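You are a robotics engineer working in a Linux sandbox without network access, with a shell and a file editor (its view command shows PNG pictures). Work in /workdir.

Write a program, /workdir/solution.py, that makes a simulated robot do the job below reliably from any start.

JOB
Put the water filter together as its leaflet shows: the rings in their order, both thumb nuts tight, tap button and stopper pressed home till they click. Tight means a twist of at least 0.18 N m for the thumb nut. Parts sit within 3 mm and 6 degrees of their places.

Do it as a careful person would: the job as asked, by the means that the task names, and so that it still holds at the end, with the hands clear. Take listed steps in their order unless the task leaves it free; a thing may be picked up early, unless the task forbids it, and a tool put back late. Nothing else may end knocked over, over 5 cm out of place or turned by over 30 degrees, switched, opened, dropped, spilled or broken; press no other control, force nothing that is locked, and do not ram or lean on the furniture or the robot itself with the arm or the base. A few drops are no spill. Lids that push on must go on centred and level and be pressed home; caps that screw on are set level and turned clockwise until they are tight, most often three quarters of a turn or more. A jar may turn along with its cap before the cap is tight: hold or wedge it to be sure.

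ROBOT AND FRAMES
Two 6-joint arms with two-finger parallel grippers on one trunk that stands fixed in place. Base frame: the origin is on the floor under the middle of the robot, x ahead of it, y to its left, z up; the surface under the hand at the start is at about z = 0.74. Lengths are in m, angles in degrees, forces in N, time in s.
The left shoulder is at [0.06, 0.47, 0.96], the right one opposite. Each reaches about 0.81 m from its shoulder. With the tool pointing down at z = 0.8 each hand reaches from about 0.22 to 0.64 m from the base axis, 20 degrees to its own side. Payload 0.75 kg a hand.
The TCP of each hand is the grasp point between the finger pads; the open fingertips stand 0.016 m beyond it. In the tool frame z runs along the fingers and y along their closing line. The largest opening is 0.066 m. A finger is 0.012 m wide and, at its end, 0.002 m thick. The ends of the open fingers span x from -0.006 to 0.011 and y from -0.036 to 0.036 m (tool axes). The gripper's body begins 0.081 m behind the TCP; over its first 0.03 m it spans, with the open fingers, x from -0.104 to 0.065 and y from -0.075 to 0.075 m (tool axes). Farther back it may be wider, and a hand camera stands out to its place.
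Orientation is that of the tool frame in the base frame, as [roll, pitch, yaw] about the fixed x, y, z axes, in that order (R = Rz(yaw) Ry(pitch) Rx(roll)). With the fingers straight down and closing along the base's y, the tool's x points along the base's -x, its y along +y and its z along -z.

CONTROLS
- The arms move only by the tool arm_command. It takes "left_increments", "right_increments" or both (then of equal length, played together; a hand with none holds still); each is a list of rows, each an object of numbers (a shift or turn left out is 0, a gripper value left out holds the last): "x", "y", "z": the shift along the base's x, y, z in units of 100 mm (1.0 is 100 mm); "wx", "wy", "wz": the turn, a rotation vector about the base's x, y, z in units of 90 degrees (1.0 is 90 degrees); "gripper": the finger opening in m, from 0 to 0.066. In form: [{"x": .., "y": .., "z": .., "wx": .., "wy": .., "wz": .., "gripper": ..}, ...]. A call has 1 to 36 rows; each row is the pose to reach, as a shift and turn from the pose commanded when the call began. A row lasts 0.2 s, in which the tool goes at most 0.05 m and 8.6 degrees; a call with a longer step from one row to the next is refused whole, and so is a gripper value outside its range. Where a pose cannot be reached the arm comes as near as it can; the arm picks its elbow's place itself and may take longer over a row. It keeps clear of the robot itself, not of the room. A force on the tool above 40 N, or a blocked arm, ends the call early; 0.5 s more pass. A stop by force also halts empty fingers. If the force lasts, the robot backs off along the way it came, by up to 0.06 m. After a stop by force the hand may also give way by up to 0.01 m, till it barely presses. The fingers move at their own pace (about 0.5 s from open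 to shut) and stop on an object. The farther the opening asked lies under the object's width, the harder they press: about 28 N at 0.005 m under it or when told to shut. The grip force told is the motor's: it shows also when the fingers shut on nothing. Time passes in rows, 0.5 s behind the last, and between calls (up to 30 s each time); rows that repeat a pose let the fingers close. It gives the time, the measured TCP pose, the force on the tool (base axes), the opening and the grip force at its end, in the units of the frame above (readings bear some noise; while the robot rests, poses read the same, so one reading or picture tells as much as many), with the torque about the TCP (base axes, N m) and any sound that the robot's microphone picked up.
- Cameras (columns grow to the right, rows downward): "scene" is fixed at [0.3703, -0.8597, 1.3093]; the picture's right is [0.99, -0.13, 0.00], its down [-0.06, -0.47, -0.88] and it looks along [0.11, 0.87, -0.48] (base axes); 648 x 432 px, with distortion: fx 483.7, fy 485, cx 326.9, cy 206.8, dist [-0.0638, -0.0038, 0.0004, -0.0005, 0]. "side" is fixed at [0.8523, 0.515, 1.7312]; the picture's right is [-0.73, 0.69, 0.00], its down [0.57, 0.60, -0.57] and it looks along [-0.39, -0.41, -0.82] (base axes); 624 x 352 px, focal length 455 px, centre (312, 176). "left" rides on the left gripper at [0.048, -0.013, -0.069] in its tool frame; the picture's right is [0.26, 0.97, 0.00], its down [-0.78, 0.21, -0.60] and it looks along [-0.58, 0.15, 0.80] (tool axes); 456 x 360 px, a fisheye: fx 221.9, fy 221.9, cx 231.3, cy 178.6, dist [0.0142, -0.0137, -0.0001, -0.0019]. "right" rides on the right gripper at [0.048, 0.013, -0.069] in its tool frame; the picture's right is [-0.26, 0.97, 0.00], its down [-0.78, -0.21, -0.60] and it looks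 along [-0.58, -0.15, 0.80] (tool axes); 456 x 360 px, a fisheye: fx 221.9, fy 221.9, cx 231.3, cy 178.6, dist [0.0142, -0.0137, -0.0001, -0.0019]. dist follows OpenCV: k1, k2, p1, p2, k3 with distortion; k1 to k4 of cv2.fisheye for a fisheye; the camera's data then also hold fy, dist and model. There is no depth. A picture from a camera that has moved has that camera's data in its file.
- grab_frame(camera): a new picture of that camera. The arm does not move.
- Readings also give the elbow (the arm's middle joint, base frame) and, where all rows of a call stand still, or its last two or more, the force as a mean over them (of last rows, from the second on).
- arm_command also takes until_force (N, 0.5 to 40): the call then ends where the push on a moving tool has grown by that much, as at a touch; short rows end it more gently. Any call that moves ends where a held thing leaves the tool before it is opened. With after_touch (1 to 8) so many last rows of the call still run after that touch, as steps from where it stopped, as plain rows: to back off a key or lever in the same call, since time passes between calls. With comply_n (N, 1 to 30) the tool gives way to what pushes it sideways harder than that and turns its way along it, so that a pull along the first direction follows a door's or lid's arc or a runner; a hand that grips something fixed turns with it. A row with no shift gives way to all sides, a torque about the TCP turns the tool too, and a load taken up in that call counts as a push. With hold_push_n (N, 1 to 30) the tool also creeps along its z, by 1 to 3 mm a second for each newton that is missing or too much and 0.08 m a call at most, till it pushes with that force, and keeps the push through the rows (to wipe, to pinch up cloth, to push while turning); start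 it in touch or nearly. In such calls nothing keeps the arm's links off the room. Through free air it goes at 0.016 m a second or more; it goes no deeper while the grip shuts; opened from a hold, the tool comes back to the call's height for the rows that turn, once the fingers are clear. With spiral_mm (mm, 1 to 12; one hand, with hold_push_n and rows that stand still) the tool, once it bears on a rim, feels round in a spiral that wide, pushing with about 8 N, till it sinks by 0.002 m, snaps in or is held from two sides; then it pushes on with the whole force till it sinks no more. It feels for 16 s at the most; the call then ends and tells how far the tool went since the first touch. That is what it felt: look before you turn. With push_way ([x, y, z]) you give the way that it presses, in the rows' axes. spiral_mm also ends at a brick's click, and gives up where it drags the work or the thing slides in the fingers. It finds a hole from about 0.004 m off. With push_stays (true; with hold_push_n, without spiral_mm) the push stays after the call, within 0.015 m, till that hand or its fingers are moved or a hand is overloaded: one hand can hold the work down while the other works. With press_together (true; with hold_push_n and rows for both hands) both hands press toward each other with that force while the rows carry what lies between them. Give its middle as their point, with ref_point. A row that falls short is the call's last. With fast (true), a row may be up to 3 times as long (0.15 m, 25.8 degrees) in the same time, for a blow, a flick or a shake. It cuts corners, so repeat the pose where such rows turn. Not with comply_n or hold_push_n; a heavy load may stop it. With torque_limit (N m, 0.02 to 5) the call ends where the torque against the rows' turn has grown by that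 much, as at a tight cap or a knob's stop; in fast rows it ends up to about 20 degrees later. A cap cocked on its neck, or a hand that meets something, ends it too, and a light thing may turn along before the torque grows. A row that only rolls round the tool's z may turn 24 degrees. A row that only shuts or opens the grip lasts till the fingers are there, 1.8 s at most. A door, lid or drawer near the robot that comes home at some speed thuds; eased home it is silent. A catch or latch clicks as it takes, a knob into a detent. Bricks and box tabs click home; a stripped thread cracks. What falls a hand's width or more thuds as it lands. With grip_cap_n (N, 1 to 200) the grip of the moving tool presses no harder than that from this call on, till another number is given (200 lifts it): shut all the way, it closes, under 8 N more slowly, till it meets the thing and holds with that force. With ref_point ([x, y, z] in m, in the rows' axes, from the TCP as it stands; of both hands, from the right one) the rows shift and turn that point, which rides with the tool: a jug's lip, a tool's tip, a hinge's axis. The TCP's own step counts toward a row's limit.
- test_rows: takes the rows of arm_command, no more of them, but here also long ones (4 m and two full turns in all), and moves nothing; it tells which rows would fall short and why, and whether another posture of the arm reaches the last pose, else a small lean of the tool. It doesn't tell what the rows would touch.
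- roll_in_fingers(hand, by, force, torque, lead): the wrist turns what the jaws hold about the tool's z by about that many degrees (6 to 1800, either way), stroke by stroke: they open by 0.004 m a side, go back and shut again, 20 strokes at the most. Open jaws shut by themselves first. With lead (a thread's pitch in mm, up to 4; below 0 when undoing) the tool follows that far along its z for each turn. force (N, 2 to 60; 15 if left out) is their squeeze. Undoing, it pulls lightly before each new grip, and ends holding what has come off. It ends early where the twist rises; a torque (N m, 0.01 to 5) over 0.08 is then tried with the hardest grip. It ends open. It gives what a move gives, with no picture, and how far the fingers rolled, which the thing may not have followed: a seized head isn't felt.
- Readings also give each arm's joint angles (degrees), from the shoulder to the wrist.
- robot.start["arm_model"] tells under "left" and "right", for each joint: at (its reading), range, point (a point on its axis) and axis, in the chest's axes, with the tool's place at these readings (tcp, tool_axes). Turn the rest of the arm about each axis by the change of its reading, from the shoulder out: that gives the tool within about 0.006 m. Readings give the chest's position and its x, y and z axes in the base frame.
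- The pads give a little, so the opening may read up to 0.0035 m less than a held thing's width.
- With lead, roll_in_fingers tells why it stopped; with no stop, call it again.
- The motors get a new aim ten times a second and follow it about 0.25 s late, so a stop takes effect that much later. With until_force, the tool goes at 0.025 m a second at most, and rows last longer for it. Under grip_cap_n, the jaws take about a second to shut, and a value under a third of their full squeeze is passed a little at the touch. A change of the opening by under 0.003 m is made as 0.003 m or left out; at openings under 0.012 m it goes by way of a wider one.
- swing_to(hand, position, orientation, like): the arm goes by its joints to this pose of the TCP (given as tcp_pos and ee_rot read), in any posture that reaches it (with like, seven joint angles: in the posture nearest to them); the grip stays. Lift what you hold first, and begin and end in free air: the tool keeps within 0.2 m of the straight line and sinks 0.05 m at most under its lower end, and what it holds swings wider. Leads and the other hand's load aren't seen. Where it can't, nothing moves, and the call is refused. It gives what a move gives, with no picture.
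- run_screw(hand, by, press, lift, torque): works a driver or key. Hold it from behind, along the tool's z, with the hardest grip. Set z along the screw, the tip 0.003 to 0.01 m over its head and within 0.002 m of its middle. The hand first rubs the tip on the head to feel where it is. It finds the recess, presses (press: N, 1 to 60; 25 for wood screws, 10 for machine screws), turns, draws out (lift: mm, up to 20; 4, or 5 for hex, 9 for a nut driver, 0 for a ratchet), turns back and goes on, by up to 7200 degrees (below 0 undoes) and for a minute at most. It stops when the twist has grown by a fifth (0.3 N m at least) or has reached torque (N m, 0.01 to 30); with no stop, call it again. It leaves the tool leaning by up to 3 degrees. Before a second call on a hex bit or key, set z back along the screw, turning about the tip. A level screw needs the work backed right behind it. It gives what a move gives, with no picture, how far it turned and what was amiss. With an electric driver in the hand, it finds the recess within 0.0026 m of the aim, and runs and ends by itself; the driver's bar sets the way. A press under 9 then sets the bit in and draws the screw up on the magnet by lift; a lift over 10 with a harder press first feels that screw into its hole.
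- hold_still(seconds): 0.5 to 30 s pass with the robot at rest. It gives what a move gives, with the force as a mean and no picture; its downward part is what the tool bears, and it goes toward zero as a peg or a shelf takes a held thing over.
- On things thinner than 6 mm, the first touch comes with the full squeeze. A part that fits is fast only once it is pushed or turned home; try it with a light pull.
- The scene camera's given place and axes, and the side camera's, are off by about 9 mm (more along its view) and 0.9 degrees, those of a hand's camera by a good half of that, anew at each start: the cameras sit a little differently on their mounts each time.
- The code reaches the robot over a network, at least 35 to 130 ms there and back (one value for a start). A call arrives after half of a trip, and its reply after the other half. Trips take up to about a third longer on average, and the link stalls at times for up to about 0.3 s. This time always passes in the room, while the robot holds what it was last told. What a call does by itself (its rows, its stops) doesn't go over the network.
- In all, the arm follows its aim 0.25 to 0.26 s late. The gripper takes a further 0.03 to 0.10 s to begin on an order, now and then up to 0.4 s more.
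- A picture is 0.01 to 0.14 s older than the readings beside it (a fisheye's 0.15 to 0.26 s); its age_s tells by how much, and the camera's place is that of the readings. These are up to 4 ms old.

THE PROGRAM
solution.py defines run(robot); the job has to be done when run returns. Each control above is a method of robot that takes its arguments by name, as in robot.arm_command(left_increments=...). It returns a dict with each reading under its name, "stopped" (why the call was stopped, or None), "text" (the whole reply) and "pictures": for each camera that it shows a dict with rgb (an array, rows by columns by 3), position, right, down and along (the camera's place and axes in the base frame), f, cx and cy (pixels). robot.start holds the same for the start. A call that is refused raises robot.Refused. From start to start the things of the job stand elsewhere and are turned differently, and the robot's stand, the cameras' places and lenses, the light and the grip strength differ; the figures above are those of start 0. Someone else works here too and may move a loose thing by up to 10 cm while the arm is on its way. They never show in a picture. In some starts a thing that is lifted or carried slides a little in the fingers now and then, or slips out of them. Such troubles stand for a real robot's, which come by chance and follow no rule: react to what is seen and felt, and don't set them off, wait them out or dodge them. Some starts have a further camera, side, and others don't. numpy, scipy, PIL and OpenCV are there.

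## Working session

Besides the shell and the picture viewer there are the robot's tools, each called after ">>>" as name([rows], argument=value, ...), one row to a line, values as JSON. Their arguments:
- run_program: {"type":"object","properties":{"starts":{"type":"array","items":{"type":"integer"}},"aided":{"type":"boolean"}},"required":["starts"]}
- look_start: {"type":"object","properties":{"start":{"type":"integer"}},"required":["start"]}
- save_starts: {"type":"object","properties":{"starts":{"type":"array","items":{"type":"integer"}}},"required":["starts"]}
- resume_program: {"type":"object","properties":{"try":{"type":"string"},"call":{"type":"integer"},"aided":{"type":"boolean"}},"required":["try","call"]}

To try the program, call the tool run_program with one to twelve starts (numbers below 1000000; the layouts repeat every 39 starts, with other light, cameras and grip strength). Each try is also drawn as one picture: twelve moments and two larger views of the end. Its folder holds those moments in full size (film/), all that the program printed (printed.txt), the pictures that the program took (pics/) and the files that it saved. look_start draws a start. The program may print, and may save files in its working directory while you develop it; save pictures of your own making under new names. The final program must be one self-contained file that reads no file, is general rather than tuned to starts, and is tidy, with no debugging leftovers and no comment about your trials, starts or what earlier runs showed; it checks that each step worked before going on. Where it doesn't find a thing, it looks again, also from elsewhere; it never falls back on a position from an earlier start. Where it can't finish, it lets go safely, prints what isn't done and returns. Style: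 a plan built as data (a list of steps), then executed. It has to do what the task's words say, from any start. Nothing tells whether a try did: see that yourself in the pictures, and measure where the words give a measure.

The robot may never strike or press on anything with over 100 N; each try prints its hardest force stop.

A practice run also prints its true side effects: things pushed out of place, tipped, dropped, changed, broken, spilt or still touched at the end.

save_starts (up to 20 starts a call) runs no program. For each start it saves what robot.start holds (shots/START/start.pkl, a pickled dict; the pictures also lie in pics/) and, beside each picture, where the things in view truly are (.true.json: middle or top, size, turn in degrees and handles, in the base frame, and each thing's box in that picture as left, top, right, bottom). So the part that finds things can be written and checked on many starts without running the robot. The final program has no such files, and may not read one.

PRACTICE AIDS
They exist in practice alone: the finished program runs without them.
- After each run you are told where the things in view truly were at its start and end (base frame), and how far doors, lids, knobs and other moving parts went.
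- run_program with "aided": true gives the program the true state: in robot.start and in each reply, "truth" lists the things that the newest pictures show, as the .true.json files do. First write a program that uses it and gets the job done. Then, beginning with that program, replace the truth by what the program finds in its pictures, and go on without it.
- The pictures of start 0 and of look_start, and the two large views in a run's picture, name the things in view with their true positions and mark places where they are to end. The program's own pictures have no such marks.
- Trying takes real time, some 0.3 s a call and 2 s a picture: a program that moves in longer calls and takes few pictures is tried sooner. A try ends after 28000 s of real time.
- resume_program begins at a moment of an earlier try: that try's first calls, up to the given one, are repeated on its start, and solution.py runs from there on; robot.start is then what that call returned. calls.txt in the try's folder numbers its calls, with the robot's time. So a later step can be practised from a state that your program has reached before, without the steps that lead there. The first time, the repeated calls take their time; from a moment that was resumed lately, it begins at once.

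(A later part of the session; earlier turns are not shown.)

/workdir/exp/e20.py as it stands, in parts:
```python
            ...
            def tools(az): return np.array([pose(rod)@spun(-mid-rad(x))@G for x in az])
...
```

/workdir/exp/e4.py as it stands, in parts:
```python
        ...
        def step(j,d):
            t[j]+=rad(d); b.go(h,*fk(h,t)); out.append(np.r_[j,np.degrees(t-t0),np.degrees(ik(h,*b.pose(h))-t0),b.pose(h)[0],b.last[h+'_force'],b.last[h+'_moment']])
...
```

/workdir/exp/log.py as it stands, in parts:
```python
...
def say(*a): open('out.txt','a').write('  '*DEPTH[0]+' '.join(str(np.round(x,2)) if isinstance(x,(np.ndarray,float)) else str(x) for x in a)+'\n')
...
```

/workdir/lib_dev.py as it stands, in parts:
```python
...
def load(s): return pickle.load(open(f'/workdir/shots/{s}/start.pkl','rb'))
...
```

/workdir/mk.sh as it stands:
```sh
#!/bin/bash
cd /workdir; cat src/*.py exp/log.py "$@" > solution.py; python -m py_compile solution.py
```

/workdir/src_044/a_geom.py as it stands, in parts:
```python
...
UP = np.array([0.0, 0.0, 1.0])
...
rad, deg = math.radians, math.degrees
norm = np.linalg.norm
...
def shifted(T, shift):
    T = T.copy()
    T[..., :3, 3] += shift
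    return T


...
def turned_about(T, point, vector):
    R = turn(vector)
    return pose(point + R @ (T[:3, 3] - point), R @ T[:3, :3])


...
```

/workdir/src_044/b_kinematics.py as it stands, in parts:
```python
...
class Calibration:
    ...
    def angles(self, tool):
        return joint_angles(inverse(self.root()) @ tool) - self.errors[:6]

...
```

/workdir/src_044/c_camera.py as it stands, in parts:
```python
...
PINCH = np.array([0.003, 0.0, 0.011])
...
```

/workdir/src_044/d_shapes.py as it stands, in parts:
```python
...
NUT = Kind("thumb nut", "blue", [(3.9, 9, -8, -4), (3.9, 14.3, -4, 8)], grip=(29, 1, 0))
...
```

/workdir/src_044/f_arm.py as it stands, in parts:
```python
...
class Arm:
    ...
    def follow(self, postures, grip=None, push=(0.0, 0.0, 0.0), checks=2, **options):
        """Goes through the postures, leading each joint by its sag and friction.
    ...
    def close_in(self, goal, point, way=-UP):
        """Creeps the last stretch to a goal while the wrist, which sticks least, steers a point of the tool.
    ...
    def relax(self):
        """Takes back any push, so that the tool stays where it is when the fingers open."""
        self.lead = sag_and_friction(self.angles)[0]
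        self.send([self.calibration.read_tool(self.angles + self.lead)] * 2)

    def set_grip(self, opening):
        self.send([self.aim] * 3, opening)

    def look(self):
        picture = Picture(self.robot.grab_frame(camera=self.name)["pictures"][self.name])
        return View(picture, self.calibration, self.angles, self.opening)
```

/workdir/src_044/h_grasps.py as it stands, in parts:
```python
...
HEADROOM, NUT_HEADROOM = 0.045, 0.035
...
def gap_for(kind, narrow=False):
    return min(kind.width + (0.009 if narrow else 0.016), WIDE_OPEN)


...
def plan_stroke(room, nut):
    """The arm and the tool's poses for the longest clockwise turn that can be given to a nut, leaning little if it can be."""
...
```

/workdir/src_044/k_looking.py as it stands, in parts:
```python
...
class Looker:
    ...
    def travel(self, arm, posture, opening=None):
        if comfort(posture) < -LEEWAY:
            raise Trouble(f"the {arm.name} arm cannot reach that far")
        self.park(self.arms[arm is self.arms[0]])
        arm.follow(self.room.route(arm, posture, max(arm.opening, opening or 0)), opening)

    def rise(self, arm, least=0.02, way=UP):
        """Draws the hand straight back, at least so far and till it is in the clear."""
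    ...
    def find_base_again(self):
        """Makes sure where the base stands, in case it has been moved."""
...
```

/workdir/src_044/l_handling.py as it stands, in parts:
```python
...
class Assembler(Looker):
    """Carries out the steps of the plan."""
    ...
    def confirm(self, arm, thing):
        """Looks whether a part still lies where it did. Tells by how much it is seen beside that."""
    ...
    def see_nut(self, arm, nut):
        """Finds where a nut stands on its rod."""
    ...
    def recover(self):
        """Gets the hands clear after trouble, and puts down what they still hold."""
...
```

```bash
cd /workdir; cat > z4.py <<'E'
import re,glob,sys,numpy as np
for d in sorted(sum((glob.glob(f'runs/{a}*') for a in sys.argv[1:]),[])):
    txt=open(d+'/out.txt').read(); out=[]
    for side in ('39','-39'):
        body=''.join(m[1] for m in re.finditer(r'tighten \[\d+ \d+s\] tighten a thumb nut '+side+r'\n(.*?)(?=\n\S)',txt,re.S))
        S=re.findall(r'=stroke\s+(\d+)/(\d+).*M(\S+) true\[.*?(0\.9\d+)\] yaw(\S+)',body)
        if len(S)<3: continue
        n=np.array([int(s[0]) for s in S]); yaw=np.array([float(s[4]) for s in S]); dy=-np.diff(yaw); exp=4*n[:-1]
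        dy=dy+360*np.round((exp-dy)/360)
        out.append(f"tot{dy.sum():.0f} last{[(int(a),int(b),float(s[2])) for a,b,s in zip(4*n[-3:],list(dy[-2:])+[0],S[-3:])]}")
    print(d[5:],' | '.join(out))
E
python z4.py 040 043 044 | cut -c1-200
```

```text
040_start12 tot2226 last[(144, 143, 0.07), (108, 87, -0.49), (28, 0, -0.67)] | tot2230 last[(144, 139, 0.18), (92, 85, -0.68), (12, 0, -0.39)]
040_start13 tot2254 last[(236, 224, 0.14), (216, 169, 0.1), (0, 0, -0.24)] | tot2233 last[(140, 137, 0.22), (60, 58, -0.45), (16, 0, -0.72)]
040_start2 tot2262 last[(28, 11, -0.21), (52, 26, -0.4), (20, 0, -0.41)] | tot2227 last[(116, 116, 0.28), (60, 54, -0.41), (24, 0, -0.44)]
040_start24 tot2242 last[(236, 223, 0.18), (184, 176, -0.35), (4, 0, -0.44)] | tot2234 last[(140, 136, 0.17), (60, 59, -0.43), (20, 0, -0.59)]
040_start26 tot2241 last[(208, 211, -0.36), (44, 18, -0.59), (4, 0, -0.6)] | tot2234 last[(124, 128, 0.37), (8, 13, -0.34), (8, 0, -0.1)]
040_start28 tot2226 last[(204, 200, 0.07), (72, 76, -0.2), (28, 0, -0.65)] | tot2234 last[(116, 110, 0.11), (56, 59, -0.05), (0, 0, -0.32)]
040_start29 tot2254 last[(64, 65, -0.63), (40, 22, -0.39), (0, 0, -0.65)] | tot2223 last[(120, 121, 0.3), (72, 74, -0.48), (32, 0, -0.46)]
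040_start3 tot2232 last[(104, 101, -0.47), (40, 27, -0.69), (0, 0, -0.65)] | tot2229 last[(120, 106, 0.31), (20, 23, -0.24), (8, 0, -0.58)]
040_start5 tot2248 last[(68, 73, -0.28), (52, 48, -0.31), (16, 0, -0.42)] | tot2231 last[(64, 63, 0.27), (28, 31, -0.08), (28, 0, -0.53)]
040_start6 tot2221 last[(236, 225, 0.16), (136, 127, -0.36), (0, 0, -0.24)] | tot2225 last[(232, 225, 0.14), (196, 197, -0.53), (24, 0, -0.52)]
040_start7 tot2212 last[(68, 67, 0.32), (48, 51, -0.36), (36, 0, -0.41)] | tot2203 last[(80, 83, 0.27), (52, 56, -0.24), (28, 0, -0.29)]
040_start9 tot2295 last[(40, 42, -0.39), (44, 20, -0.43), (0, 0, -0.55)] | tot2231 last[(116, 116, 0.27), (84, 80, -0.68), (12, 0, -0.24)]
043_start40 tot2233 last[(116, 108, 0.2), (92, 65, -0.49), (8, 0, -0.37)] | tot2211 last[(100, 102, 0.21), (48, 49, -0.59), (20, 0, -0.51)]
043_start43 tot2222 last[(132, 135, 0.22), (84, 90, -0.36), (20, 0, -0.26)] | tot2251 last[(64, 58, -0.62), (48, 27, -0.51), (8, 0, -0.48)]
043_start47 tot2243 last[(236, 232, 0.18), (152, 134, -0.35), (16, 0, -0.26)] | tot2227 last[(132, 134, 0.21), (88, 96, -0.23), (20, 0, -0.44)]
043_start49 
043_start50 tot2233 last[(112, 94, 0.31), (8, 11, -0.49), (4, 0, -0.3)] | tot2254 last[(108, 95, -0.13), (52, 35, -0.52), (12, 0, -0.26)]
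043_start56 tot2245 last[(168, 159, -0.48), (52, 15, -0.23), (4, 0, -0.33)] | tot2227 last[(124, 121, 0.28), (108, 115, -0.21), (28, 0, -0.32)]
043_start61 tot2282 last[(76, 73, -0.74), (48, 53, -0.08), (0, 0, -0.59)] | tot2220 last[(124, 118, 0.19), (116, 126, -0.16), (36, 0, -0.48)]
043_start62 tot2301 last[(116, 127, -0.33), (108, 80, -0.45), (28, 0, -0.37)] | tot2221 last[(144, 135, 0.15), (64, 59, -0.64), (36, 0, -0.3)]
043_start64 tot2222 last[(124, 119, 0.18), (108, 112, -0.42), (28, 0, -0.6)] | tot2220 last[(104, 101, 0.23), (52, 54, -0.37), (12, 0, -0.3)]
043_start69 tot2294 last[(100, 59, 0.33), (4, 0, -0.45), (4, 0, -0.64)] | tot2250 last[(60, 61, -0.5), (44, 29, -0.48), (0, 0, -0.67)]
043_start74 
043_start76 tot2240 last[(236, 231, 0.18), (216, 203, -0.44), (0, 0, -0.16)] | tot2243 last[(236, 178, -0.05), (0, 0, -0.24), (0, 0, -0.17)]
044_start113 tot2244 last[(32, 39, -0.32), (48, 16, -0.36), (4, 0, -0.65)] | tot2214 last[(152, 146, 0.19), (128, 115, -0.51), (16, 0, -0.41)]
044_start53 tot2252 last[(24, 28, -0.18), (84, 17, -0.24), (0, 0, -0.25)] | tot2235 last[(116, 112, 0.2), (48, 49, -0.34), (0, 0, -0.23)]
044_start54 tot2237 last[(236, 234, 0.18), (156, 131, -0.28), (20, 0, -0.54)] | tot2235 last[(124, 123, 0.24), (28, 15, -0.6), (0, 0, -0.35)]
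044_start55 tot2243 last[(148, 139, 0.28), (56, 46, -0.48), (16, 0, -0.41)] | tot2235 last[(236, 237, 0.21), (128, 135, -0.35), (4, 0, -0.34)]
044_start57 tot2236 last[(236, 228, 0.11), (136, 128, -0.41), (8, 0, -0.32)] | tot2237 last[(148, 143, 0.21), (64, 46, -0.47), (28, 0, -0.5)]
044_start58 tot2223 last[(144, 134, 0.24), (136, 128, -0.44), (8, 0, -0.55)] | tot2230 last[(236, 230, 0.13), (136, 123, -0.34), (4, 0, -0.76)]
044_start60 tot2226 last[(128, 133, 0.22), (104, 110, -0.21), (16, 0, -0.57)] | tot2224 last[(116, 117, 0.12), (76, 71, -0.56), (4, 0, -0.2)]
044_start66 tot2224 last[(144, 139, 0.16), (100, 88, -0.5), (16, 0, -0.56)] | tot2223 last[(236, 239, 0.12), (116, 111, -0.32), (0, 0, -0.48)]
044_start70 tot2270 last[(64, 68, -0.35), (52, 53, -0.58), (0, 0, -0.32)] | tot2254 last[(84, 88, 0.18), (40, 39, -0.28), (28, 0, -0.5)]
044_start71 tot2237 last[(112, 95, 0.3), (36, 15, -0.27), (32, 0, -0.19)] | tot2238 last[(140, 135, 0.2), (64, 63, -0.41), (24, 0, -0.55)]
044_start79 tot2233 last[(116, 114, 0.21), (48, 51, -0.36), (20, 0, -0.58)] | tot2251 last[(52, 45, -0.56), (48, 34, -0.17), (0, 0, -0.22)]
044_start88 tot2233 last[(124, 121, 0.32), (12, 15, -0.22), (8, 0, -0.4)] | tot2253 last[(236, 138, 0.18), (0, 0, -0.2), (0, 0, -0.24)]
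```

```bash
cd /workdir; cat > z5.py <<'E'
import re,glob,sys,pickle,numpy as np
res=[]
for d in sorted(sum((glob.glob(f'runs/{a}*') for a in sys.argv[1:]),[])):
    txt=open(d+'/out.txt').read(); L=pickle.load(open(d+'/log.pkl','rb')); out=[]
    for side in ('39','-39'):
        M=list(re.finditer(r'tighten \[(\d+) \d+s\] tighten a thumb nut '+side+r'\n(.*?)(?=\n\S)',txt,re.S))
        if not M: continue
        S=re.findall(r'=stroke\s+(\d+)/(\d+).*M(\S+) true(\[.*?\]) yaw(\S+)',''.join(m[2] for m in M))
        n=np.array([int(s[0]) for s in S]); yaw=[float(s[4]) for s in S]; p=np.array(eval(S[-1][3]))
        end=int(re.match(r'\n\w+ \[(\d+)',txt[M[-1].end():])[1]); a=int(M[0][1])
        def by(i,step):
            while 0<=i<len(L):
                for o in L[i][2].get('truth') or []:
                    if o['name']=='filter base' and L[i][0]=='grab_frame': return o['yaw']
                i+=step
        last=None
        for i in range(end-1,a,-1):
            c=[o for o in L[i][2].get('truth') or [] if L[i][0]=='grab_frame' and o['name']=='thumb nut' and np.linalg.norm(o['centre']-p)<0.02]
            if c: last=c[0]['yaw']; break
        dy=-np.diff(yaw+[last]); dy=dy+360*np.round((4*n-dy)/360)
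        db=by(end-1,-1)-by(a+3,1); tot=dy.sum()+db
        out.append(f"{tot:.0f} (last {dy[-1]:.0f} base {db:.0f})"); res.append(tot)
    print(d[5:],' | '.join(out))
print(np.sort(res))
E
python z5.py 040 043 044 | tail -42; ls runs | head -50 | tr '\n' ' '
```

```text
040_start12 2237 (last 11 base 0) | 2239 (last 9 base 0)
040_start13 2252 (last 0 base -2) | 2237 (last 3 base 1)
040_start2 2271 (last 12 base -3) | 2237 (last 10 base 0)
040_start24 2243 (last 1 base 0) | 2239 (last 6 base -1)
040_start26 2243 (last 3 base -1) | 2247 (last 13 base 0)
040_start28 2235 (last 10 base -1) | 2238 (last 4 base 0)
040_start29 2255 (last 1 base 0) | 2250 (last 25 base 2)
040_start3 2237 (last 4 base 1) | 2237 (last 3 base 5)
040_start5 2256 (last 8 base 0) | 2247 (last 10 base 6)
040_start6 2219 (last 1 base -3) | 2233 (last 8 base 0)
040_start7 2241 (last 36 base -7) | 2239 (last 31 base 5)
040_start9 2295 (last 4 base -4) | 2246 (last 14 base 1)
043_start40 2241 (last 8 base 0) | 2232 (last 16 base 5)
043_start43 2245 (last 24 base -1) | 2253 (last 6 base -4)
043_start47 2242 (last 0 base -1) | 2249 (last 22 base 0)
043_start49 
043_start50 2237 (last 4 base 0) | 2257 (last 2 base 1)
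043_start56 2245 (last 0 base 0) | 2242 (last 16 base -1)
043_start61 2284 (last 5 base -3) | 2234 (last 14 base 0)
043_start62 2295 (last 3 base -9) | 2237 (last 15 base 1)
043_start64 2234 (last 12 base 0) | 2239 (last 18 base 1)
043_start69 2289 (last 0 base -5) | 2257 (last 3 base 4)
043_start74 
043_start76 2240 (last 1 base -1) | 2244 (last 0 base 1)
044_start113 2246 (last 3 base -1) | 2235 (last 21 base 0)
044_start53 2250 (last 0 base -2) | 2239 (last 4 base 0)
044_start54 2237 (last 0 base 0) | 2236 (last 1 base 0)
044_start55 2245 (last 2 base 0) | 2235 (last 0 base 0)
044_start57 2241 (last 7 base -2) | 2245 (last 8 base 0)
044_start58 2232 (last 9 base 0) | 2235 (last 3 base 2)
044_start60 2237 (last 11 base 0) | 2234 (last 9 base 1)
044_start66 2231 (last 8 base -1) | 2224 (last 0 base 1)
044_start70 2275 (last 5 base 0) | 2258 (last 4 base 0)
044_start71 2274 (last 38 base -1) | 2243 (last 5 base 0)
044_start79 2253 (last 20 base 0) | 2252 (last 0 base 1)
044_start88 2241 (last 7 base 1) | 2255 (last 1 base 1)
[2219. 2224. 2231. 2232. 2232. 2233. 2234. 2234. 2234. 2235. 2235. 2235.
 2235. 2236. 2237. 2237. 2237. 2237. 2237. 2237. 2237. 2237. 2237. 2238.
 2239. 2239. 2239. 2239. 2239. 2240. 2241. 2241. 2241. 2241. 2242. 2242.
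 2243. 2243. 2243. 2244. 2245. 2245. 2245. 2245. 2246. 2246. 2247. 2247.
 2249. 2250. 2250. 2252. 2252. 2253. 2253. 2255. 2255. 2256. 2257. 2257.
 2258. 2271. 2274. 2275. 2284. 2289. 2295. 2295.]
003_start0 004_start0 005_start0 005_start24 005_start27 006_start0 007_start0 008_start0 009_start0 010_start0 011_start20 012_start0 013_start0 014_start0 015_start0 016_start0 017_start0 018_start0 018_start20 018_start27 018_start45 019_start0 020_start0 021_start0 022_start0 023_start0 024_start0 025_start0 026_start0 027_start0 028_start0 029_start0 030_start10 030_start11 030_start13 030_start17 030_start20 030_start22 030_start24 030_start26 030_start28 030_start32 030_start35 030_start6 031_start1 031_start12 031_start2 031_start23 031_start25 031_start29 
```

```bash
cd /workdir; for r in 016 017 019 020 021 022 023; do echo "== $r $(wc -l < runs/${r}_start0/out.txt)"; head -3 runs/${r}_start0/out.txt | cut -c1-200; done; ls exp
```

```text
== 016 79
TRUTH thumb nut [0.439, 0.134, 0.971] -129.0 0
   base [0.417, 0.096, 0.861] -93.0 0
STOP the arm has no room for the strokes
== 017 74
TRUTH thumb nut [0.439, 0.134, 0.971] -129.0 0
   base [0.417, 0.096, 0.861] -93.0 0
grip 0.04 40.5 0.0
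== 019 90
GOAL left [0.45 0.3  1.  ] 0 [-23.37  13.17  84.17  -0.76  82.23   9.33]
travel miss [ 1.49 -1.1   3.51] [-0.17  0.06 -0.08] [-10.06, 3.71, -3.7] 2.5
first miss [-1.86  0.36 -2.67] [ 0.11  0.12 -0.21] [1.43, 0.49, 4.22] 4.8
== 020 24
plan tap button 1.48 left lean 6.0 [-32.56  18.75 128.68   9.23  29.18 -63.  ] [-56.69  26.4   96.28   5.08  53.35 -54.94] 1.05
pick miss [ 2.05 -1.23  0.72] [-0.28 -0.55 -0.01] [-3.79, 3.85, 4.27] 27.8
opening 26.4
== 021 43
down 1.5 miss [0.  0.1 0.1] [-0.  -0.   0.1] [0.73, 0.29, 8.46] 65.0
['chest axes', 'chest position', 'pictures', 'stopped', 'text', 'time', 'truth'] 26.4
TRUTH tap button None base ([0.417, 0.096, 0.861], -93.0, 0)
== 022 36
begin [ 0.84  0.25 -1.17] j6 2.26 F [-2.04, 3.77, 4.55] M [0.26, -0.26, 0.11] op 28.5 229.5
opened [-2.27 -2.44 -3.79] j6 2.26 F [0.59, 0.27, 3.82] M [0.06, 0.04, -0.04] op 40.5 231.0
back [ -1.79  -5.13 -10.65] j6 -149.39 F [11.1, -8.6, 3.5] M [-0.05, -0.01, -0.11] op 40.6 233.3
== 023 44
cycles
[3.89 2.08 2.29] [ 0.49 -0.05 -0.36 -0.03 -0.28  0.39] [ 4.78 -1.76  3.33] 9.6
[4.18 3.28 2.  ] [ 0.64 -0.04 -0.32 -0.03 -0.23  0.44] [ 4.71 -1.55  3.32] 11.8
base.py
e1.py
e10.py
e11.py
e12.py
e13.py
e14.py
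e15.py
e16.py
e17.py
e18.py
e19.py
e2.py
e20.py
e21.py
e22.py
e23.py
e24.py
e25.py
e3.py
e4.py
e40.py
e41.py
e5.py
e6.py
e7.py
e8.py
e9.py
kin.py
log.py
phys.py
```

```bash
cd /workdir; grep -l "yaw" exp/e*.py | tr '\n' ' '; for r in 017 022 023 024 025; do echo "== $r"; tail -22 runs/${r}_start0/out.txt | cut -c1-170; done
```

```text
exp/e25.py exp/e8.py == 017
TRUTH thumb nut [0.475, 0.174, 0.97] 82.0 0
   base [0.441, 0.147, 0.861] -114.0 0
grip 0.04 39.9 0.0
TRUTH thumb nut [0.475, 0.174, 0.97] 79.0 0
   base [0.441, 0.147, 0.861] -114.0 0
roll -122.64 [445.16 151.6  968.47] [-40.16  55.02  21.1    1.33 124.95 -99.56] [-0.21, -0.04, -0.11] [-5.7, 4.8, -3.6] 0.04 294.9
grip 0.0 0.0 22.2
roll 300 [440.97 148.19 971.2 ] [-40.18  55.03  20.55  -0.49 125.6  -36.87] [0.1, 0.09, 0.1] [8.3, -7.8, 2.7] 0.0 298.0
TRUTH thumb nut [0.475, 0.174, 0.97] 79.0 0
   base [0.441, 0.147, 0.861] -114.0 0
grip 0.04 40.0 0.0
TRUTH thumb nut [0.475, 0.174, 0.97] 79.0 0
   base [0.441, 0.147, 0.861] -114.0 0
roll -113.25 [439.77 152.12 968.18] [ -40.47   54.09   23.29    1.17  124.91 -111.32] [-0.13, -0.14, -0.1] [-6.3, 6.1, -3.5] 0.04 301.6
grip 0.0 0.0 22.1
roll 300 [437.27 151.   970.04] [-40.27  54.39  22.41  -0.31 125.85 -36.2 ] [0.05, 0.09, 0.05] [7.6, -6.9, 1.6] 0.0 304.9
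TRUTH thumb nut [0.475, 0.174, 0.97] 79.0 0
   base [0.441, 0.147, 0.861] -114.0 0
grip 0.04 40.0 0.0
TRUTH thumb nut [0.475, 0.174, 0.97] 79.0 0
   base [0.441, 0.147, 0.861] -114.0 0
roll -113.9 [438.86 156.58 970.23] [-40.23  54.03  23.29   1.45 126.02 -99.88] [-0.16, -0.04, -0.09] [-11.3, 11.0, -3.9] 0.04 308.2
== 022
TRUTH thumb nut ([0.438, 0.137, 0.968], 57.0, 0) base ([0.418, 0.099, 0.862], -92.0, 0)
opened [-0.42  2.78 -2.74] j6 149.48 F [-2.09, 2.65, -1.5] M [-0.05, -0.15, 0.08] op 39.4 281.9
closed [ 1.05  1.91 -1.45] j6 -149.59 F [5.86, -3.41, 2.89] M [0.13, 0.2, -0.02] op 27.6 287.1
turned [ 2.67  4.91 -2.11] j6 149.19 F [2.7, -1.2, 2.2] M [0.09, 0.11, 0.15] op 27.4 291.9
TRUTH thumb nut ([0.438, 0.138, 0.967], 117.0, 0) base ([0.417, 0.1, 0.861], -91.0, 0)
opened [ 0.45  2.68 -2.43] j6 149.33 F [-1.39, 1.95, -0.56] M [-0.04, -0.14, 0.08] op 40.4 293.3
closed [ 0.11  2.26 -5.04] j6 -149.43 F [8.04, -5.74, 1.81] M [0.07, 0.26, -0.14] op 27.8 298.4
turned [ 0.99  4.15 -5.62] j6 149.19 F [1.4, 0.0, 0.0] M [0.02, 0.07, 0.14] op 27.4 303.6
TRUTH thumb nut ([0.436, 0.139, 0.966], -179.0, 0) base ([0.416, 0.1, 0.861], -90.0, 0)
opened [ 0.47  2.89 -5.44] j6 149.56 F [5.53, -3.99, 0.65] M [0.14, 0.1, 0.1] op 40.4 305.5
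closed [-1.05  2.75 -4.33] j6 -149.72 F [-6.84, 7.17, -0.64] M [-0.16, -0.14, -0.14] op 26.6 310.6
turned [ 1.01  4.34 -4.72] j6 149.59 F [2.2, 0.1, 0.2] M [-0.17, -0.1, 0.14] op 26.6 315.8
TRUTH thumb nut ([0.436, 0.138, 0.966], -119.0, 0) base ([0.416, 0.1, 0.862], -91.0, 0)
opened [-0.    2.28 -4.84] j6 149.85 F [4.38, -2.74, 0.5] M [-0.04, 0.02, 0.01] op 40.5 317.4
closed [ 0.13  2.17 -2.44] j6 -149.5 F [3.84, -2.56, 1.43] M [0.11, 0.17, -0.06] op 27.1 322.4
turned [ 2.05  3.13 -2.54] j6 149.45 F [2.9, -1.4, 0.2] M [-0.35, 0.1, 0.13] op 27.1 327.6
TRUTH thumb nut ([0.435, 0.137, 0.965], -57.0, 1) base ([0.415, 0.099, 0.862], -90.0, 1)
opened [ 0.83  2.22 -2.75] j6 149.54 F [1.52, -0.33, 0.35] M [0.01, -0.06, 0.0] op 40.0 329.0
closed [-1.24  1.22 -3.56] j6 -149.48 F [8.44, -6.67, 3.5] M [0.11, 0.04, -0.06] op 26.7 334.1
   TXT stopped in row 5 (left hand): the torque grew by the amount asked; the commanded pose is now the measured one
turned [ 0.06  3.6  -4.03] j6 -63.01 F [-0.9, 1.8, -0.6] M [-0.11, -0.06, -0.25] op 26.6 336.7
TRUTH thumb nut ([0.443, 0.139, 0.964], -139.0, 0) base ([0.42, 0.102, 0.861], -95.0, 0)
== 023
[3.69 0.98 2.49] [ 0.35  0.09 -0.61 -0.03 -0.08  0.25] [ 4.72 -1.61  3.57] 61.2
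slow
[4.48 3.08 1.4 ] [ 0.63  0.11 -0.44 -0.02 -0.17  0.44] [ 6.28 -2.23  3.27] 67.7
[3.78 2.18 0.5 ] [ 0.49  0.1  -0.24 -0.02 -0.35  0.4 ] [ 6.15 -2.15  3.76] 74.1
[3.99 2.38 1.9 ] [ 0.52  0.09 -0.49 -0.02 -0.09  0.33] [ 5.85 -1.63  3.54] 80.5
[3.88 2.48 1.5 ] [ 0.53  0.06 -0.38 -0.02 -0.18  0.33] [ 5.57 -2.33  3.31] 86.9
[4.69 1.87 2.79] [ 0.52  0.1  -0.69 -0.03 -0.11  0.42] [ 4.88 -1.03  3.65] 93.4
[4.38 2.08 2.09] [ 0.52  0.04 -0.46 -0.03 -0.28  0.43] [ 3.27 -0.48  3.44] 99.8
no rest
[3.78 2.39 0.2 ] [ 0.51  0.08 -0.16 -0.02 -0.42  0.42] [ 5.9 -2.7  4. ] 101.0
[ 2.69  2.19 -0.7 ] [ 0.42  0.06  0.04 -0.01 -0.4   0.22] [ 8.2 -3.5  2.7] 102.2
[3.99 1.98 1.9 ] [ 0.48  0.12 -0.55 -0.02 -0.07  0.28] [ 5.6 -2.1  3.9] 103.5
[4.09 2.17 4.1 ] [ 0.51  0.09 -0.91 -0.02  0.33  0.41] [ 5.5 -1.   3.2] 104.7
[2.99 2.38 1.91] [ 0.46  0.12 -0.54 -0.01  0.23  0.26] [ 7.1 -2.6  3.2] 105.9
[ 2.48  3.59 -0.99] [ 0.56  0.04  0.14 -0.01 -0.27  0.36] [ 8.9 -4.6  2.6] 107.1
until
[4.08 2.58 1.8 ] [ 0.55  0.09 -0.47 -0.02 -0.11  0.46] [ 6.06 -2.17  3.67] 109.9
[4.59 1.87 4.19] [ 0.51 -0.01 -0.78 -0.04 -0.    0.41] [ 3.9  -0.88  3.48] 112.7
[3.49 1.28 1.59] [ 0.37  0.04 -0.36 -0.03 -0.27  0.28] [ 5.37 -1.68  3.69] 115.5
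[4.89 1.97 3.59] [ 0.54  0.04 -0.75 -0.04 -0.09  0.34] [ 3.66 -0.96  3.81] 118.2
[4.49 2.17 3.09] [ 0.54  0.03 -0.64 -0.03 -0.09  0.44] [ 4.75 -1.47  3.89] 121.0
[4.09 2.08 2.39] [ 0.5   0.05 -0.54 -0.03 -0.11  0.4 ] [ 5.12 -1.53  3.56] 123.8
== 024
   up [-0.34  0.94  8.6 ]
(-2, 0) hover [-2.78  0.04  1.79] after [-2.94  0.05 -5.33] [ 12.62 -10.45   5.12] 1.8
TRUTH thumb nut ([0.438, 0.132, 0.979], -106.0, 1) base ([0.418, 0.096, 0.861], -93.0, 0)
   up [-4.42  1.26  7.18]
(0, 2) hover [-0.15  2.94  2.3 ] after [ -1.07   2.4  -12.81] [12.37 -9.7   3.45] 1.8
TRUTH thumb nut ([0.439, 0.134, 0.971], -107.0, 0) base ([0.418, 0.096, 0.861], -93.0, 0)
   up [-2.    4.08 11.62]
(0, -2) hover [-0.3  -1.73 -0.23] after [-0.49 -2.   -8.84] [ 12.7  -10.57   4.26] 1.9
TRUTH thumb nut ([0.44, 0.13, 0.975], -107.0, 1) base ([0.414, 0.104, 0.861], -93.0, 0)
   up [-2.91 -2.27 11.86]
(3, 0) hover [ 2.82 -1.85  7.69] after [ 3.22 -1.96 -6.71] [ 6.99 -5.25  3.67] 1.9
TRUTH thumb nut ([0.443, 0.13, 0.976], -107.0, 1) base ([0.414, 0.104, 0.861], -93.0, 0)
   up [ 1.38 -1.61 11.5 ]
(-3, 0) hover [-2.82 -0.19  3.58] after [-3.   -0.35 -5.23] [11.59 -9.29  5.2 ] 1.8
TRUTH thumb nut ([0.437, 0.132, 0.979], -107.0, 1) base ([0.414, 0.104, 0.861], -93.0, 0)
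   up [-5.43  0.63 10.27]
(0, 3) hover [0.25 4.04 1.61] after [ 0.38  3.75 -5.01] [10.48 -8.02  5.29] 1.9
TRUTH thumb nut ([0.441, 0.135, 0.979], -107.0, 1) base ([0.414, 0.104, 0.861], -93.0, 0)
   up [-0.87  4.92 10.01]
(0, -3) hover [ 0.83 -3.22  6.28] after [ 0.51 -3.41 -9.22] [ 9.19 -7.01  3.73] 1.8
TRUTH thumb nut ([0.441, 0.128, 0.975], -107.0, 1) base ([0.414, 0.104, 0.861], -93.0, 0)
   up [-0.51 -2.71 12.79]
== 025
step [ 0.19  0.05 -0.53] j6 42.05 lead6 0.42 F [-1.18, -0.29, 10.09] M [0.15, -0.04, 0.44] op 28.1 428.7
TRUTH thumb nut ([0.43, 0.143, 0.964], 135.0, 0) base ([0.412, 0.103, 0.861], -88.0, 0)
step [ 0.07 -0.16 -0.93] j6 49.76 lead6 0.71 F [-0.17, -0.11, 10.14] M [0.1, 0.12, 0.45] op 28.3 430.6
TRUTH thumb nut ([0.43, 0.143, 0.964], 131.0, 0) base ([0.412, 0.103, 0.861], -88.0, 0)
step [ 0.35 -0.36 -1.63] j6 58.19 lead6 0.28 F [-4.8, 3.54, 6.69] M [0.0, -0.03, 0.35] op 28.5 432.6
TRUTH thumb nut ([0.43, 0.143, 0.964], 131.0, 0) base ([0.412, 0.103, 0.861], -88.0, 0)
step [ 0.24 -0.44 -2.03] j6 66.37 lead6 0.1 F [-4.11, 3.33, 6.86] M [0.0, -0.02, 0.2] op 27.9 434.5
TRUTH thumb nut ([0.43, 0.143, 0.964], 131.0, 0) base ([0.412, 0.103, 0.861], -88.0, 0)
step [ 0.43 -0.22 -2.42] j6 74.68 lead6 -0.21 F [0.82, -0.95, 9.17] M [0.21, -0.02, 0.19] op 26.6 436.5
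TRUTH thumb nut ([0.43, 0.143, 0.964], 131.0, 0) base ([0.412, 0.103, 0.861], -88.0, 0)
step [ 0.23 -0.12 -3.02] j6 81.39 lead6 1.07 F [1.29, -2.03, 9.04] M [0.14, 0.17, 0.61] op 26.6 438.5
TRUTH thumb nut ([0.43, 0.143, 0.964], 130.0, 0) base ([0.412, 0.103, 0.861], -88.0, 0)
step [ 0.9   1.05 -3.02] j6 90.12 lead6 0.35 F [1.5, -1.94, 9.44] M [0.15, 0.0, 0.49] op 27.4 440.4
TRUTH thumb nut ([0.43, 0.143, 0.964], 129.0, 0) base ([0.412, 0.103, 0.861], -88.0, 0)
step [ 2.43  2.26 -3.11] j6 97.88 lead6 0.59 F [0.33, -0.41, 7.76] M [0.21, -0.03, 0.48] op 28.1 442.4
TRUTH thumb nut ([0.43, 0.143, 0.964], 129.0, 0) base ([0.412, 0.103, 0.861], -88.0, 0)
step [ 4.39  2.72 -3.21] j6 106.02 lead6 0.45 F [3.0, -1.31, 6.82] M [-0.04, 0.02, 0.36] op 27.3 444.4
TRUTH thumb nut ([0.43, 0.143, 0.964], 128.0, 0) base ([0.412, 0.103, 0.861], -88.0, 0)
step [ 6.15  3.   -3.01] j6 114.2 lead6 0.26 F [-0.92, 1.96, 3.8] M [0.1, 0.01, 0.29] op 26.1 446.3
TRUTH thumb nut ([0.43, 0.143, 0.964], 128.0, 0) base ([0.411, 0.103, 0.862], -89.0, 0)
step [ 4.63  0.24 -2.84] j6 122.4 lead6 0.07 F [3.79, -3.0, 6.19] M [0.13, -0.01, 0.19] op 25.8 448.2
TRUTH thumb nut ([0.427, 0.141, 0.964], 124.0, 0) base ([0.406, 0.102, 0.862], -93.0, 0)
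```

```bash
cd /workdir; cut -c1-150 runs/025_start0/out.txt | grep -E "TRUTH|step|turned" | sed -E 's/TRUTH thumb nut//; s/ F \[[^]]*\]//' | paste - - | head -32 | cut -c1-220
```

```text
turned [0.64 2.24 1.06] j6 147.44 lead6 0.27 M [-0.18, -0.18, 0.13] op 26.8 251.3	 ([0.438, 0.136, 0.97], -68.0, 0) base ([0.417, 0.097, 0.861], -92.0, 0)
turned [ 0.99  1.95 -0.23] j6 148.72 lead6 0.27 M [-0.08, -0.04, 0.13] op 28.1 271.3	 ([0.437, 0.138, 0.969], -2.0, 0) base ([0.416, 0.099, 0.861], -91.0, 0)
turned [ 3.3   1.69 -1.02] j6 148.83 lead6 0.27 M [-0.07, 0.1, 0.13] op 26.4 291.5	 ([0.439, 0.139, 0.968], 60.0, 0) base ([0.418, 0.101, 0.862], -92.0, 0)
turned [-0.8   2.53 -1.53] j6 149.31 lead6 0.27 M [-0.06, -0.17, 0.14] op 26.8 312.1	 ([0.436, 0.142, 0.968], 142.0, 0) base ([0.416, 0.103, 0.862], -91.0, 0)
turned [0.95 0.46 2.48] j6 148.64 lead6 0.27 M [-0.15, 0.19, 0.08] op 27.1 332.3	 ([0.436, 0.142, 0.966], -158.0, 0) base ([0.416, 0.103, 0.861], -91.0, 0)
turned [-2.43 -0.37  1.91] j6 148.32 lead6 0.27 M [-0.41, -0.05, 0.12] op 27.9 352.7	 ([0.43, 0.142, 0.966], -97.0, 0) base ([0.412, 0.102, 0.862], -88.0, 0)
turned [ 1.2   1.03 -0.04] j6 149.82 lead6 0.27 M [-0.31, -0.03, 0.1] op 26.6 372.6	 ([0.43, 0.143, 0.964], -33.0, 0) base ([0.411, 0.103, 0.861], -88.0, 0)
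step [-0.07  0.31  0.17] j6 -141.8 lead6 0.27 M [0.02, -0.05, 0.12] op 28.2 383.5	 ([0.43, 0.143, 0.964], -41.0, 0) base ([0.411, 0.103, 0.861], -88.0, 0)
step [-0.07  0.31  0.07] j6 -133.51 lead6 -0.02 M [0.14, 0.14, 0.15] op 28.2 385.4	 ([0.43, 0.143, 0.964], -49.0, 0) base ([0.411, 0.103, 0.861], -88.0, 0)
step [0.03 0.21 0.07] j6 -125.51 lead6 -0.02 M [0.1, 0.05, 0.13] op 28.2 387.4	 ([0.43, 0.143, 0.964], -57.0, 0) base ([0.411, 0.103, 0.861], -88.0, 0)
step [0.04 0.22 0.07] j6 -117.54 lead6 0.01 M [0.12, 0.1, 0.13] op 28.2 389.4	 ([0.43, 0.143, 0.964], -65.0, 0) base ([0.411, 0.103, 0.861], -88.0, 0)
step [ 0.03  0.22 -0.03] j6 -109.53 lead6 -0.0 M [0.07, 0.08, 0.1] op 28.2 391.4	 ([0.43, 0.143, 0.964], -73.0, 0) base ([0.411, 0.103, 0.861], -88.0, 0)
step [ 0.02  0.24 -0.03] j6 -101.54 lead6 0.01 M [0.13, 0.13, 0.12] op 28.2 393.3	 ([0.43, 0.143, 0.964], -81.0, 0) base ([0.411, 0.103, 0.861], -88.0, 0)
step [ 0.14  0.23 -0.13] j6 -93.46 lead6 -0.07 M [-0.03, -0.04, 0.13] op 28.2 395.3	 ([0.43, 0.143, 0.964], -89.0, 0) base ([0.411, 0.103, 0.861], -88.0, 0)
step [ 0.13  0.12 -0.13] j6 -85.63 lead6 0.1 M [-0.2, -0.14, 0.11] op 28.2 397.2	 ([0.43, 0.143, 0.964], -97.0, 0) base ([0.411, 0.103, 0.861], -88.0, 0)
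step [ 0.14  0.14 -0.13] j6 -77.38 lead6 -0.15 M [0.09, 0.04, 0.1] op 28.2 399.1	 ([0.43, 0.143, 0.964], -106.0, 0) base ([0.411, 0.103, 0.861], -88.0, 0)
step [ 0.14  0.14 -0.23] j6 -69.58 lead6 0.05 M [-0.07, 0.01, 0.14] op 28.2 401.1	 ([0.43, 0.143, 0.964], -113.0, 0) base ([0.411, 0.103, 0.861], -88.0, 0)
step [ 0.23  0.14 -0.23] j6 -61.47 lead6 -0.06 M [0.02, 0.03, 0.08] op 28.2 403.0	 ([0.43, 0.143, 0.964], -121.0, 0) base ([0.411, 0.103, 0.861], -88.0, 0)
step [ 0.13  0.14 -0.23] j6 -53.66 lead6 0.13 M [0.03, -0.05, 0.13] op 28.2 405.0	 ([0.43, 0.143, 0.964], -129.0, 0) base ([0.412, 0.103, 0.861], -88.0, 0)
step [ 0.04  0.25 -0.13] j6 -45.28 lead6 -0.25 M [0.03, -0.08, 0.13] op 28.2 406.9	 ([0.43, 0.143, 0.964], -138.0, 0) base ([0.412, 0.103, 0.861], -88.0, 0)
step [ 0.05  0.24 -0.13] j6 -37.39 lead6 -0.14 M [0.07, 0.08, 0.14] op 28.2 408.9	 ([0.43, 0.143, 0.964], -146.0, 0) base ([0.412, 0.103, 0.861], -88.0, 0)
step [ 0.05  0.24 -0.13] j6 -29.59 lead6 0.06 M [0.18, 0.22, 0.17] op 28.2 410.8	 ([0.43, 0.143, 0.964], -154.0, 0) base ([0.412, 0.103, 0.861], -88.0, 0)
step [ 0.06  0.25 -0.22] j6 -21.32 lead6 -0.21 M [0.19, 0.16, 0.13] op 28.1 412.8	 ([0.43, 0.143, 0.964], -162.0, 0) base ([0.412, 0.103, 0.861], -88.0, 0)
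step [ 0.05  0.14 -0.23] j6 -13.5 lead6 -0.03 M [0.17, 0.16, 0.13] op 28.1 414.7	 ([0.43, 0.143, 0.964], -170.0, 0) base ([0.412, 0.103, 0.861], -88.0, 0)
step [ 0.06  0.15 -0.33] j6 -5.42 lead6 -0.11 M [-0.05, 0.06, 0.17] op 28.1 416.7	 ([0.43, 0.143, 0.964], -178.0, 0) base ([0.412, 0.103, 0.861], -88.0, 0)
step [ 0.06  0.15 -0.32] j6 2.47 lead6 -0.0 M [0.16, 0.1, 0.17] op 28.1 418.6	 ([0.43, 0.143, 0.964], 174.0, 0) base ([0.412, 0.103, 0.861], -88.0, 0)
step [ 0.06  0.15 -0.42] j6 10.27 lead6 0.2 M [-0.01, 0.0, 0.15] op 28.1 420.6	 ([0.43, 0.143, 0.964], 166.0, 0) base ([0.412, 0.103, 0.861], -88.0, 0)
step [ 0.06  0.15 -0.43] j6 18.47 lead6 -0.0 M [0.04, 0.06, 0.21] op 28.1 422.6	 ([0.43, 0.143, 0.964], 158.0, 0) base ([0.412, 0.103, 0.861], -88.0, 0)
step [ 0.18  0.15 -0.42] j6 26.15 lead6 0.32 M [0.07, -0.01, 0.33] op 28.1 424.8	 ([0.43, 0.143, 0.964], 150.0, 0) base ([0.412, 0.103, 0.861], -88.0, 0)
step [ 0.17  0.15 -0.52] j6 34.07 lead6 0.4 M [0.14, 0.08, 0.35] op 28.1 426.7	 ([0.43, 0.143, 0.964], 143.0, 0) base ([0.412, 0.103, 0.861], -88.0, 0)
step [ 0.19  0.05 -0.53] j6 42.05 lead6 0.42 M [0.15, -0.04, 0.44] op 28.1 428.7	 ([0.43, 0.143, 0.964], 135.0, 0) base ([0.412, 0.103, 0.861], -88.0, 0)
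step [ 0.07 -0.16 -0.93] j6 49.76 lead6 0.71 M [0.1, 0.12, 0.45] op 28.3 430.6	 ([0.43, 0.143, 0.964], 131.0, 0) base ([0.412, 0.103, 0.861], -88.0, 0)
```

```bash
cd /workdir; cat > exp/e42.py <<'E'
PLAN=[s for s in PLAN if s.kind is NUT]
Assembler.prepare=lambda s:None
_tighten=Assembler.tighten
def tru(name,p):
    c=[o for o in G['robot'].truth if o['name']==name and 'centre' in o]
    o=min(c,key=lambda o:norm(np.array(o['centre'])-p),default=None)
    return o['yaw'] if o else None
def measured(self,step):
    _tighten(self,step)
    try:
        nut=self.built[step.slot]; arm,tools=plan_stroke(self.room,nut); at=min(len(tools)-8,max(18,len(tools)//2))
        self.travel(arm, arm.calibration.angles(shifted(tools[at], NUT_HEADROOM * UP)), gap_for(NUT, True))
        arm.close_in(shifted(tools[at], self.confirm(arm, nut) * [1, 1, 0]), PINCH)
        arm.look(); say('BEFORE',tru('thumb nut',nut.place),tru('filter base',nut.place))
        arm.set_grip(0); self.see_nut(arm,nut); start=arm.tool
        for a in list(range(0,72,4))+list(range(72,-24,-4)):
            arm.follow(arm.calibration.angles(turned_about(start,nut.place,rad(a)*UP)[None]),push=-12*UP,checks=0); M=arm.reply[arm.name+'_moment'][2]
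            arm.look(); say('STEP',a,tru('thumb nut',nut.place),tru('filter base',nut.place),M)
        arm.relax(); arm.set_grip(gap_for(NUT,True)); self.rise(arm,HEADROOM); self.find_base_again()
    except Exception as e: say(traceback.format_exc()); self.recover()
Assembler.tighten=measured
E
./mk.sh exp/e42.py
```

```text
(no output)
```

>>> run_program(starts=[16,18,19,10], aided=true)

```text
start 16: the program ran to its end; ended at 1624 s after 825 calls; force stops 0; side effects: none; picture: runs/045_start16/film.png
truly, at the start (base frame, m): filter base middle [0.409, 0.071, 0.861], turned -89.0 degrees; rubber seat middle [0.229, 0.05, 0.756], turned -82.0 degrees; mineral ring middle [0.337, 0.476, 0.761], turned 166.0 degrees; upper tank middle [0.557, 0.352, 0.804], turned -74.0 degrees; carbon ring middle [0.268, 0.489, 0.761], turned -66.0 degrees; ceramic candle middle [0.346, 0.215, 0.783], turned -89.0 degrees; rubber seat middle [0.444, -0.363, 0.756], turned -104.0 degrees; mineral ring middle [0.215, -0.289, 0.756], turned 150.0 degrees; carbon ring middle [0.349, -0.386, 0.756], turned -38.0 degrees; sand ring middle [0.288, 0.333, 0.761], turned 164.0 degrees; sand ring middle [0.257, 0.23, 0.761], turned 150.0 degrees; ceramic candle middle [0.35, -0.075, 0.783], turned -89.0 degrees; tank lid middle [0.452, -0.209, 0.769], turned -89.0 degrees; thumb nut middle [0.419, 0.523, 0.751], turned 84.0 degrees; thumb nut middle [0.261, -0.345, 0.76], turned 7.0 degrees; filler stopper middle [0.314, -0.205, 0.764], turned 44.0 degrees
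truly, at the end (base frame, m): filter base middle [0.422, 0.094, 0.861], turned -112.0 degrees; rubber seat middle [0.229, 0.05, 0.756], turned -82.0 degrees; mineral ring middle [0.337, 0.476, 0.761], turned 166.0 degrees; upper tank middle [0.559, 0.352, 0.804], turned -74.0 degrees; carbon ring middle [0.269, 0.489, 0.761], turned -66.0 degrees; ceramic candle middle [0.346, 0.215, 0.783], turned -89.0 degrees; rubber seat middle [0.444, -0.363, 0.756], turned -104.0 degrees; mineral ring middle [0.214, -0.289, 0.756], turned 150.0 degrees; carbon ring middle [0.349, -0.387, 0.755], turned -38.0 degrees; sand ring middle [0.288, 0.333, 0.761], turned 164.0 degrees; sand ring middle [0.257, 0.23, 0.761], turned 150.0 degrees; ceramic candle middle [0.35, -0.075, 0.783], turned -89.0 degrees; tank lid middle [0.452, -0.209, 0.769], turned -89.0 degrees; thumb nut middle [0.455, 0.123, 0.964], turned -85.0 degrees; thumb nut middle [0.426, 0.05, 0.964], turned -88.0 degrees; filler stopper middle [0.314, -0.205, 0.764], turned 44.0 degrees
The filter is put together.

start 18: the program ran to its end; ended at 1333 s after 692 calls; force stops 0; side effects: none; picture: runs/045_start18/film.png
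truly, at the start (base frame, m): filter base middle [0.46, -0.115, 0.861], turned -88.0 degrees; rubber seat middle [0.29, -0.128, 0.756], turned 116.0 degrees; mineral ring middle [0.263, 0.081, 0.759], turned 121.0 degrees; upper tank middle [0.571, 0.154, 0.804], turned -177.0 degrees; carbon ring middle [0.45, 0.324, 0.761], turned 167.0 degrees; ceramic candle middle [0.354, 0.061, 0.783], turned 14.0 degrees; rubber seat middle [0.286, -0.495, 0.756], turned -125.0 degrees; mineral ring middle [0.377, -0.577, 0.755], turned 109.0 degrees; carbon ring middle [0.4, -0.441, 0.761], turned 73.0 degrees; sand ring middle [0.316, 0.278, 0.761], turned -5.0 degrees; sand ring middle [0.264, -0.034, 0.758], turned -154.0 degrees; ceramic candle middle [0.398, -0.28, 0.783], turned 77.0 degrees; tank lid middle [0.547, -0.393, 0.769], turned -179.0 degrees; thumb nut middle [0.356, 0.142, 0.76], turned -165.0 degrees; thumb nut middle [0.523, -0.535, 0.76], turned 157.0 degrees; filler stopper middle [0.571, -0.236, 0.764], turned -171.0 degrees
truly, at the end (base frame, m): filter base middle [0.45, -0.115, 0.861], turned -104.0 degrees; rubber seat middle [0.289, -0.128, 0.756], turned 116.0 degrees; mineral ring middle [0.262, 0.081, 0.758], turned 121.0 degrees; upper tank middle [0.571, 0.154, 0.804], turned -177.0 degrees; carbon ring middle [0.45, 0.324, 0.761], turned 167.0 degrees; ceramic candle middle [0.354, 0.06, 0.783], turned 14.0 degrees; rubber seat middle [0.286, -0.496, 0.756], turned -125.0 degrees; mineral ring middle [0.377, -0.579, 0.755], turned 108.0 degrees; carbon ring middle [0.4, -0.442, 0.761], turned 73.0 degrees; sand ring middle [0.316, 0.277, 0.761], turned -5.0 degrees; sand ring middle [0.263, -0.034, 0.757], turned -155.0 degrees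; ceramic candle middle [0.397, -0.281, 0.783], turned 77.0 degrees; tank lid middle [0.546, -0.393, 0.769], turned -179.0 degrees; thumb nut middle [0.478, -0.082, 0.964], turned -108.0 degrees; thumb nut middle [0.459, -0.158, 0.964], turned 175.0 degrees; filler stopper middle [0.57, -0.236, 0.764], turned -172.0 degrees
The filter is put together.

start 19: the program ran to its end; ended at 1288 s after 660 calls; force stops 0; side effects: none; picture: runs/045_start19/film.png
truly, at the start (base frame, m): filter base middle [0.412, 0.072, 0.861], turned -89.0 degrees; rubber seat middle [0.22, 0.224, 0.755], turned 10.0 degrees; mineral ring middle [0.304, 0.246, 0.761], turned 129.0 degrees; upper tank middle [0.446, 0.353, 0.804], turned -89.0 degrees; carbon ring middle [0.431, 0.512, 0.761], turned 51.0 degrees; ceramic candle middle [0.252, 0.033, 0.783], turned 132.0 degrees; rubber seat middle [0.277, -0.292, 0.756], turned -89.0 degrees; mineral ring middle [0.303, -0.221, 0.761], turned 49.0 degrees; carbon ring middle [0.221, -0.057, 0.758], turned -83.0 degrees; sand ring middle [0.24, 0.356, 0.761], turned -130.0 degrees; sand ring middle [0.27, 0.106, 0.761], turned 177.0 degrees; ceramic candle middle [0.384, -0.354, 0.783], turned 130.0 degrees; tank lid middle [0.457, -0.207, 0.769], turned -89.0 degrees; thumb nut middle [0.306, 0.52, 0.753], turned -56.0 degrees; thumb nut middle [0.275, -0.355, 0.76], turned -151.0 degrees; filler stopper middle [0.5, -0.076, 0.764], turned 55.0 degrees
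truly, at the end (base frame, m): filter base middle [0.411, 0.084, 0.861], turned -103.0 degrees; rubber seat middle [0.218, 0.224, 0.755], turned 11.0 degrees; mineral ring middle [0.304, 0.246, 0.761], turned 129.0 degrees; upper tank middle [0.446, 0.353, 0.804], turned -89.0 degrees; carbon ring middle [0.431, 0.512, 0.761], turned 51.0 degrees; ceramic candle middle [0.252, 0.033, 0.783], turned 132.0 degrees; rubber seat middle [0.277, -0.292, 0.756], turned -89.0 degrees; mineral ring middle [0.303, -0.221, 0.761], turned 49.0 degrees; carbon ring middle [0.22, -0.057, 0.757], turned -83.0 degrees; sand ring middle [0.24, 0.357, 0.761], turned -130.0 degrees; sand ring middle [0.27, 0.106, 0.761], turned 177.0 degrees; ceramic candle middle [0.383, -0.353, 0.783], turned 130.0 degrees; tank lid middle [0.457, -0.207, 0.769], turned -89.0 degrees; thumb nut middle [0.438, 0.118, 0.964], turned 160.0 degrees; thumb nut middle [0.421, 0.042, 0.964], turned 139.0 degrees; filler stopper middle [0.5, -0.076, 0.764], turned 55.0 degrees
The filter is put together.

start 10: the program ran to its end; ended at 1543 s after 776 calls; force stops 0; side effects: none; picture: runs/045_start10/film.png
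truly, at the start (base frame, m): filter base middle [0.425, 0.051, 0.861], turned -88.0 degrees; rubber seat middle [0.247, 0.144, 0.756], turned -163.0 degrees; mineral ring middle [0.218, 0.473, 0.759], turned 119.0 degrees; upper tank middle [0.572, 0.316, 0.803], turned -132.0 degrees; carbon ring middle [0.309, 0.311, 0.761], turned -154.0 degrees; ceramic candle middle [0.359, 0.194, 0.783], turned -88.0 degrees; rubber seat middle [0.326, -0.277, 0.756], turned 51.0 degrees; mineral ring middle [0.291, -0.386, 0.761], turned -104.0 degrees; carbon ring middle [0.24, -0.194, 0.758], turned -57.0 degrees; sand ring middle [0.303, 0.444, 0.761], turned -66.0 degrees; sand ring middle [0.274, -0.026, 0.761], turned -154.0 degrees; ceramic candle middle [0.537, -0.083, 0.783], turned -126.0 degrees; tank lid middle [0.521, -0.26, 0.769], turned 83.0 degrees; thumb nut middle [0.382, 0.458, 0.76], turned -142.0 degrees; thumb nut middle [0.366, -0.408, 0.754], turned 11.0 degrees; filler stopper middle [0.581, 0.122, 0.753], turned -63.0 degrees
truly, at the end (base frame, m): filter base middle [0.429, 0.076, 0.861], turned -85.0 degrees; rubber seat middle [0.246, 0.145, 0.756], turned -163.0 degrees; mineral ring middle [0.216, 0.474, 0.758], turned 122.0 degrees; upper tank middle [0.573, 0.317, 0.803], turned -132.0 degrees; carbon ring middle [0.309, 0.311, 0.761], turned -154.0 degrees; ceramic candle middle [0.359, 0.194, 0.783], turned -88.0 degrees; rubber seat middle [0.326, -0.277, 0.756], turned 51.0 degrees; mineral ring middle [0.291, -0.386, 0.761], turned -104.0 degrees; carbon ring middle [0.239, -0.194, 0.757], turned -57.0 degrees; sand ring middle [0.302, 0.444, 0.761], turned -66.0 degrees; sand ring middle [0.274, -0.026, 0.761], turned -154.0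 degrees; ceramic candle middle [0.537, -0.083, 0.783], turned -126.0 degrees; tank lid middle [0.52, -0.26, 0.769], turned 83.0 degrees; thumb nut middle [0.445, 0.116, 0.964], turned 96.0 degrees; thumb nut middle [0.451, 0.038, 0.964], turned 135.0 degrees; filler stopper middle [0.582, 0.122, 0.753], turned -63.0 degrees
The filter is put together.
```

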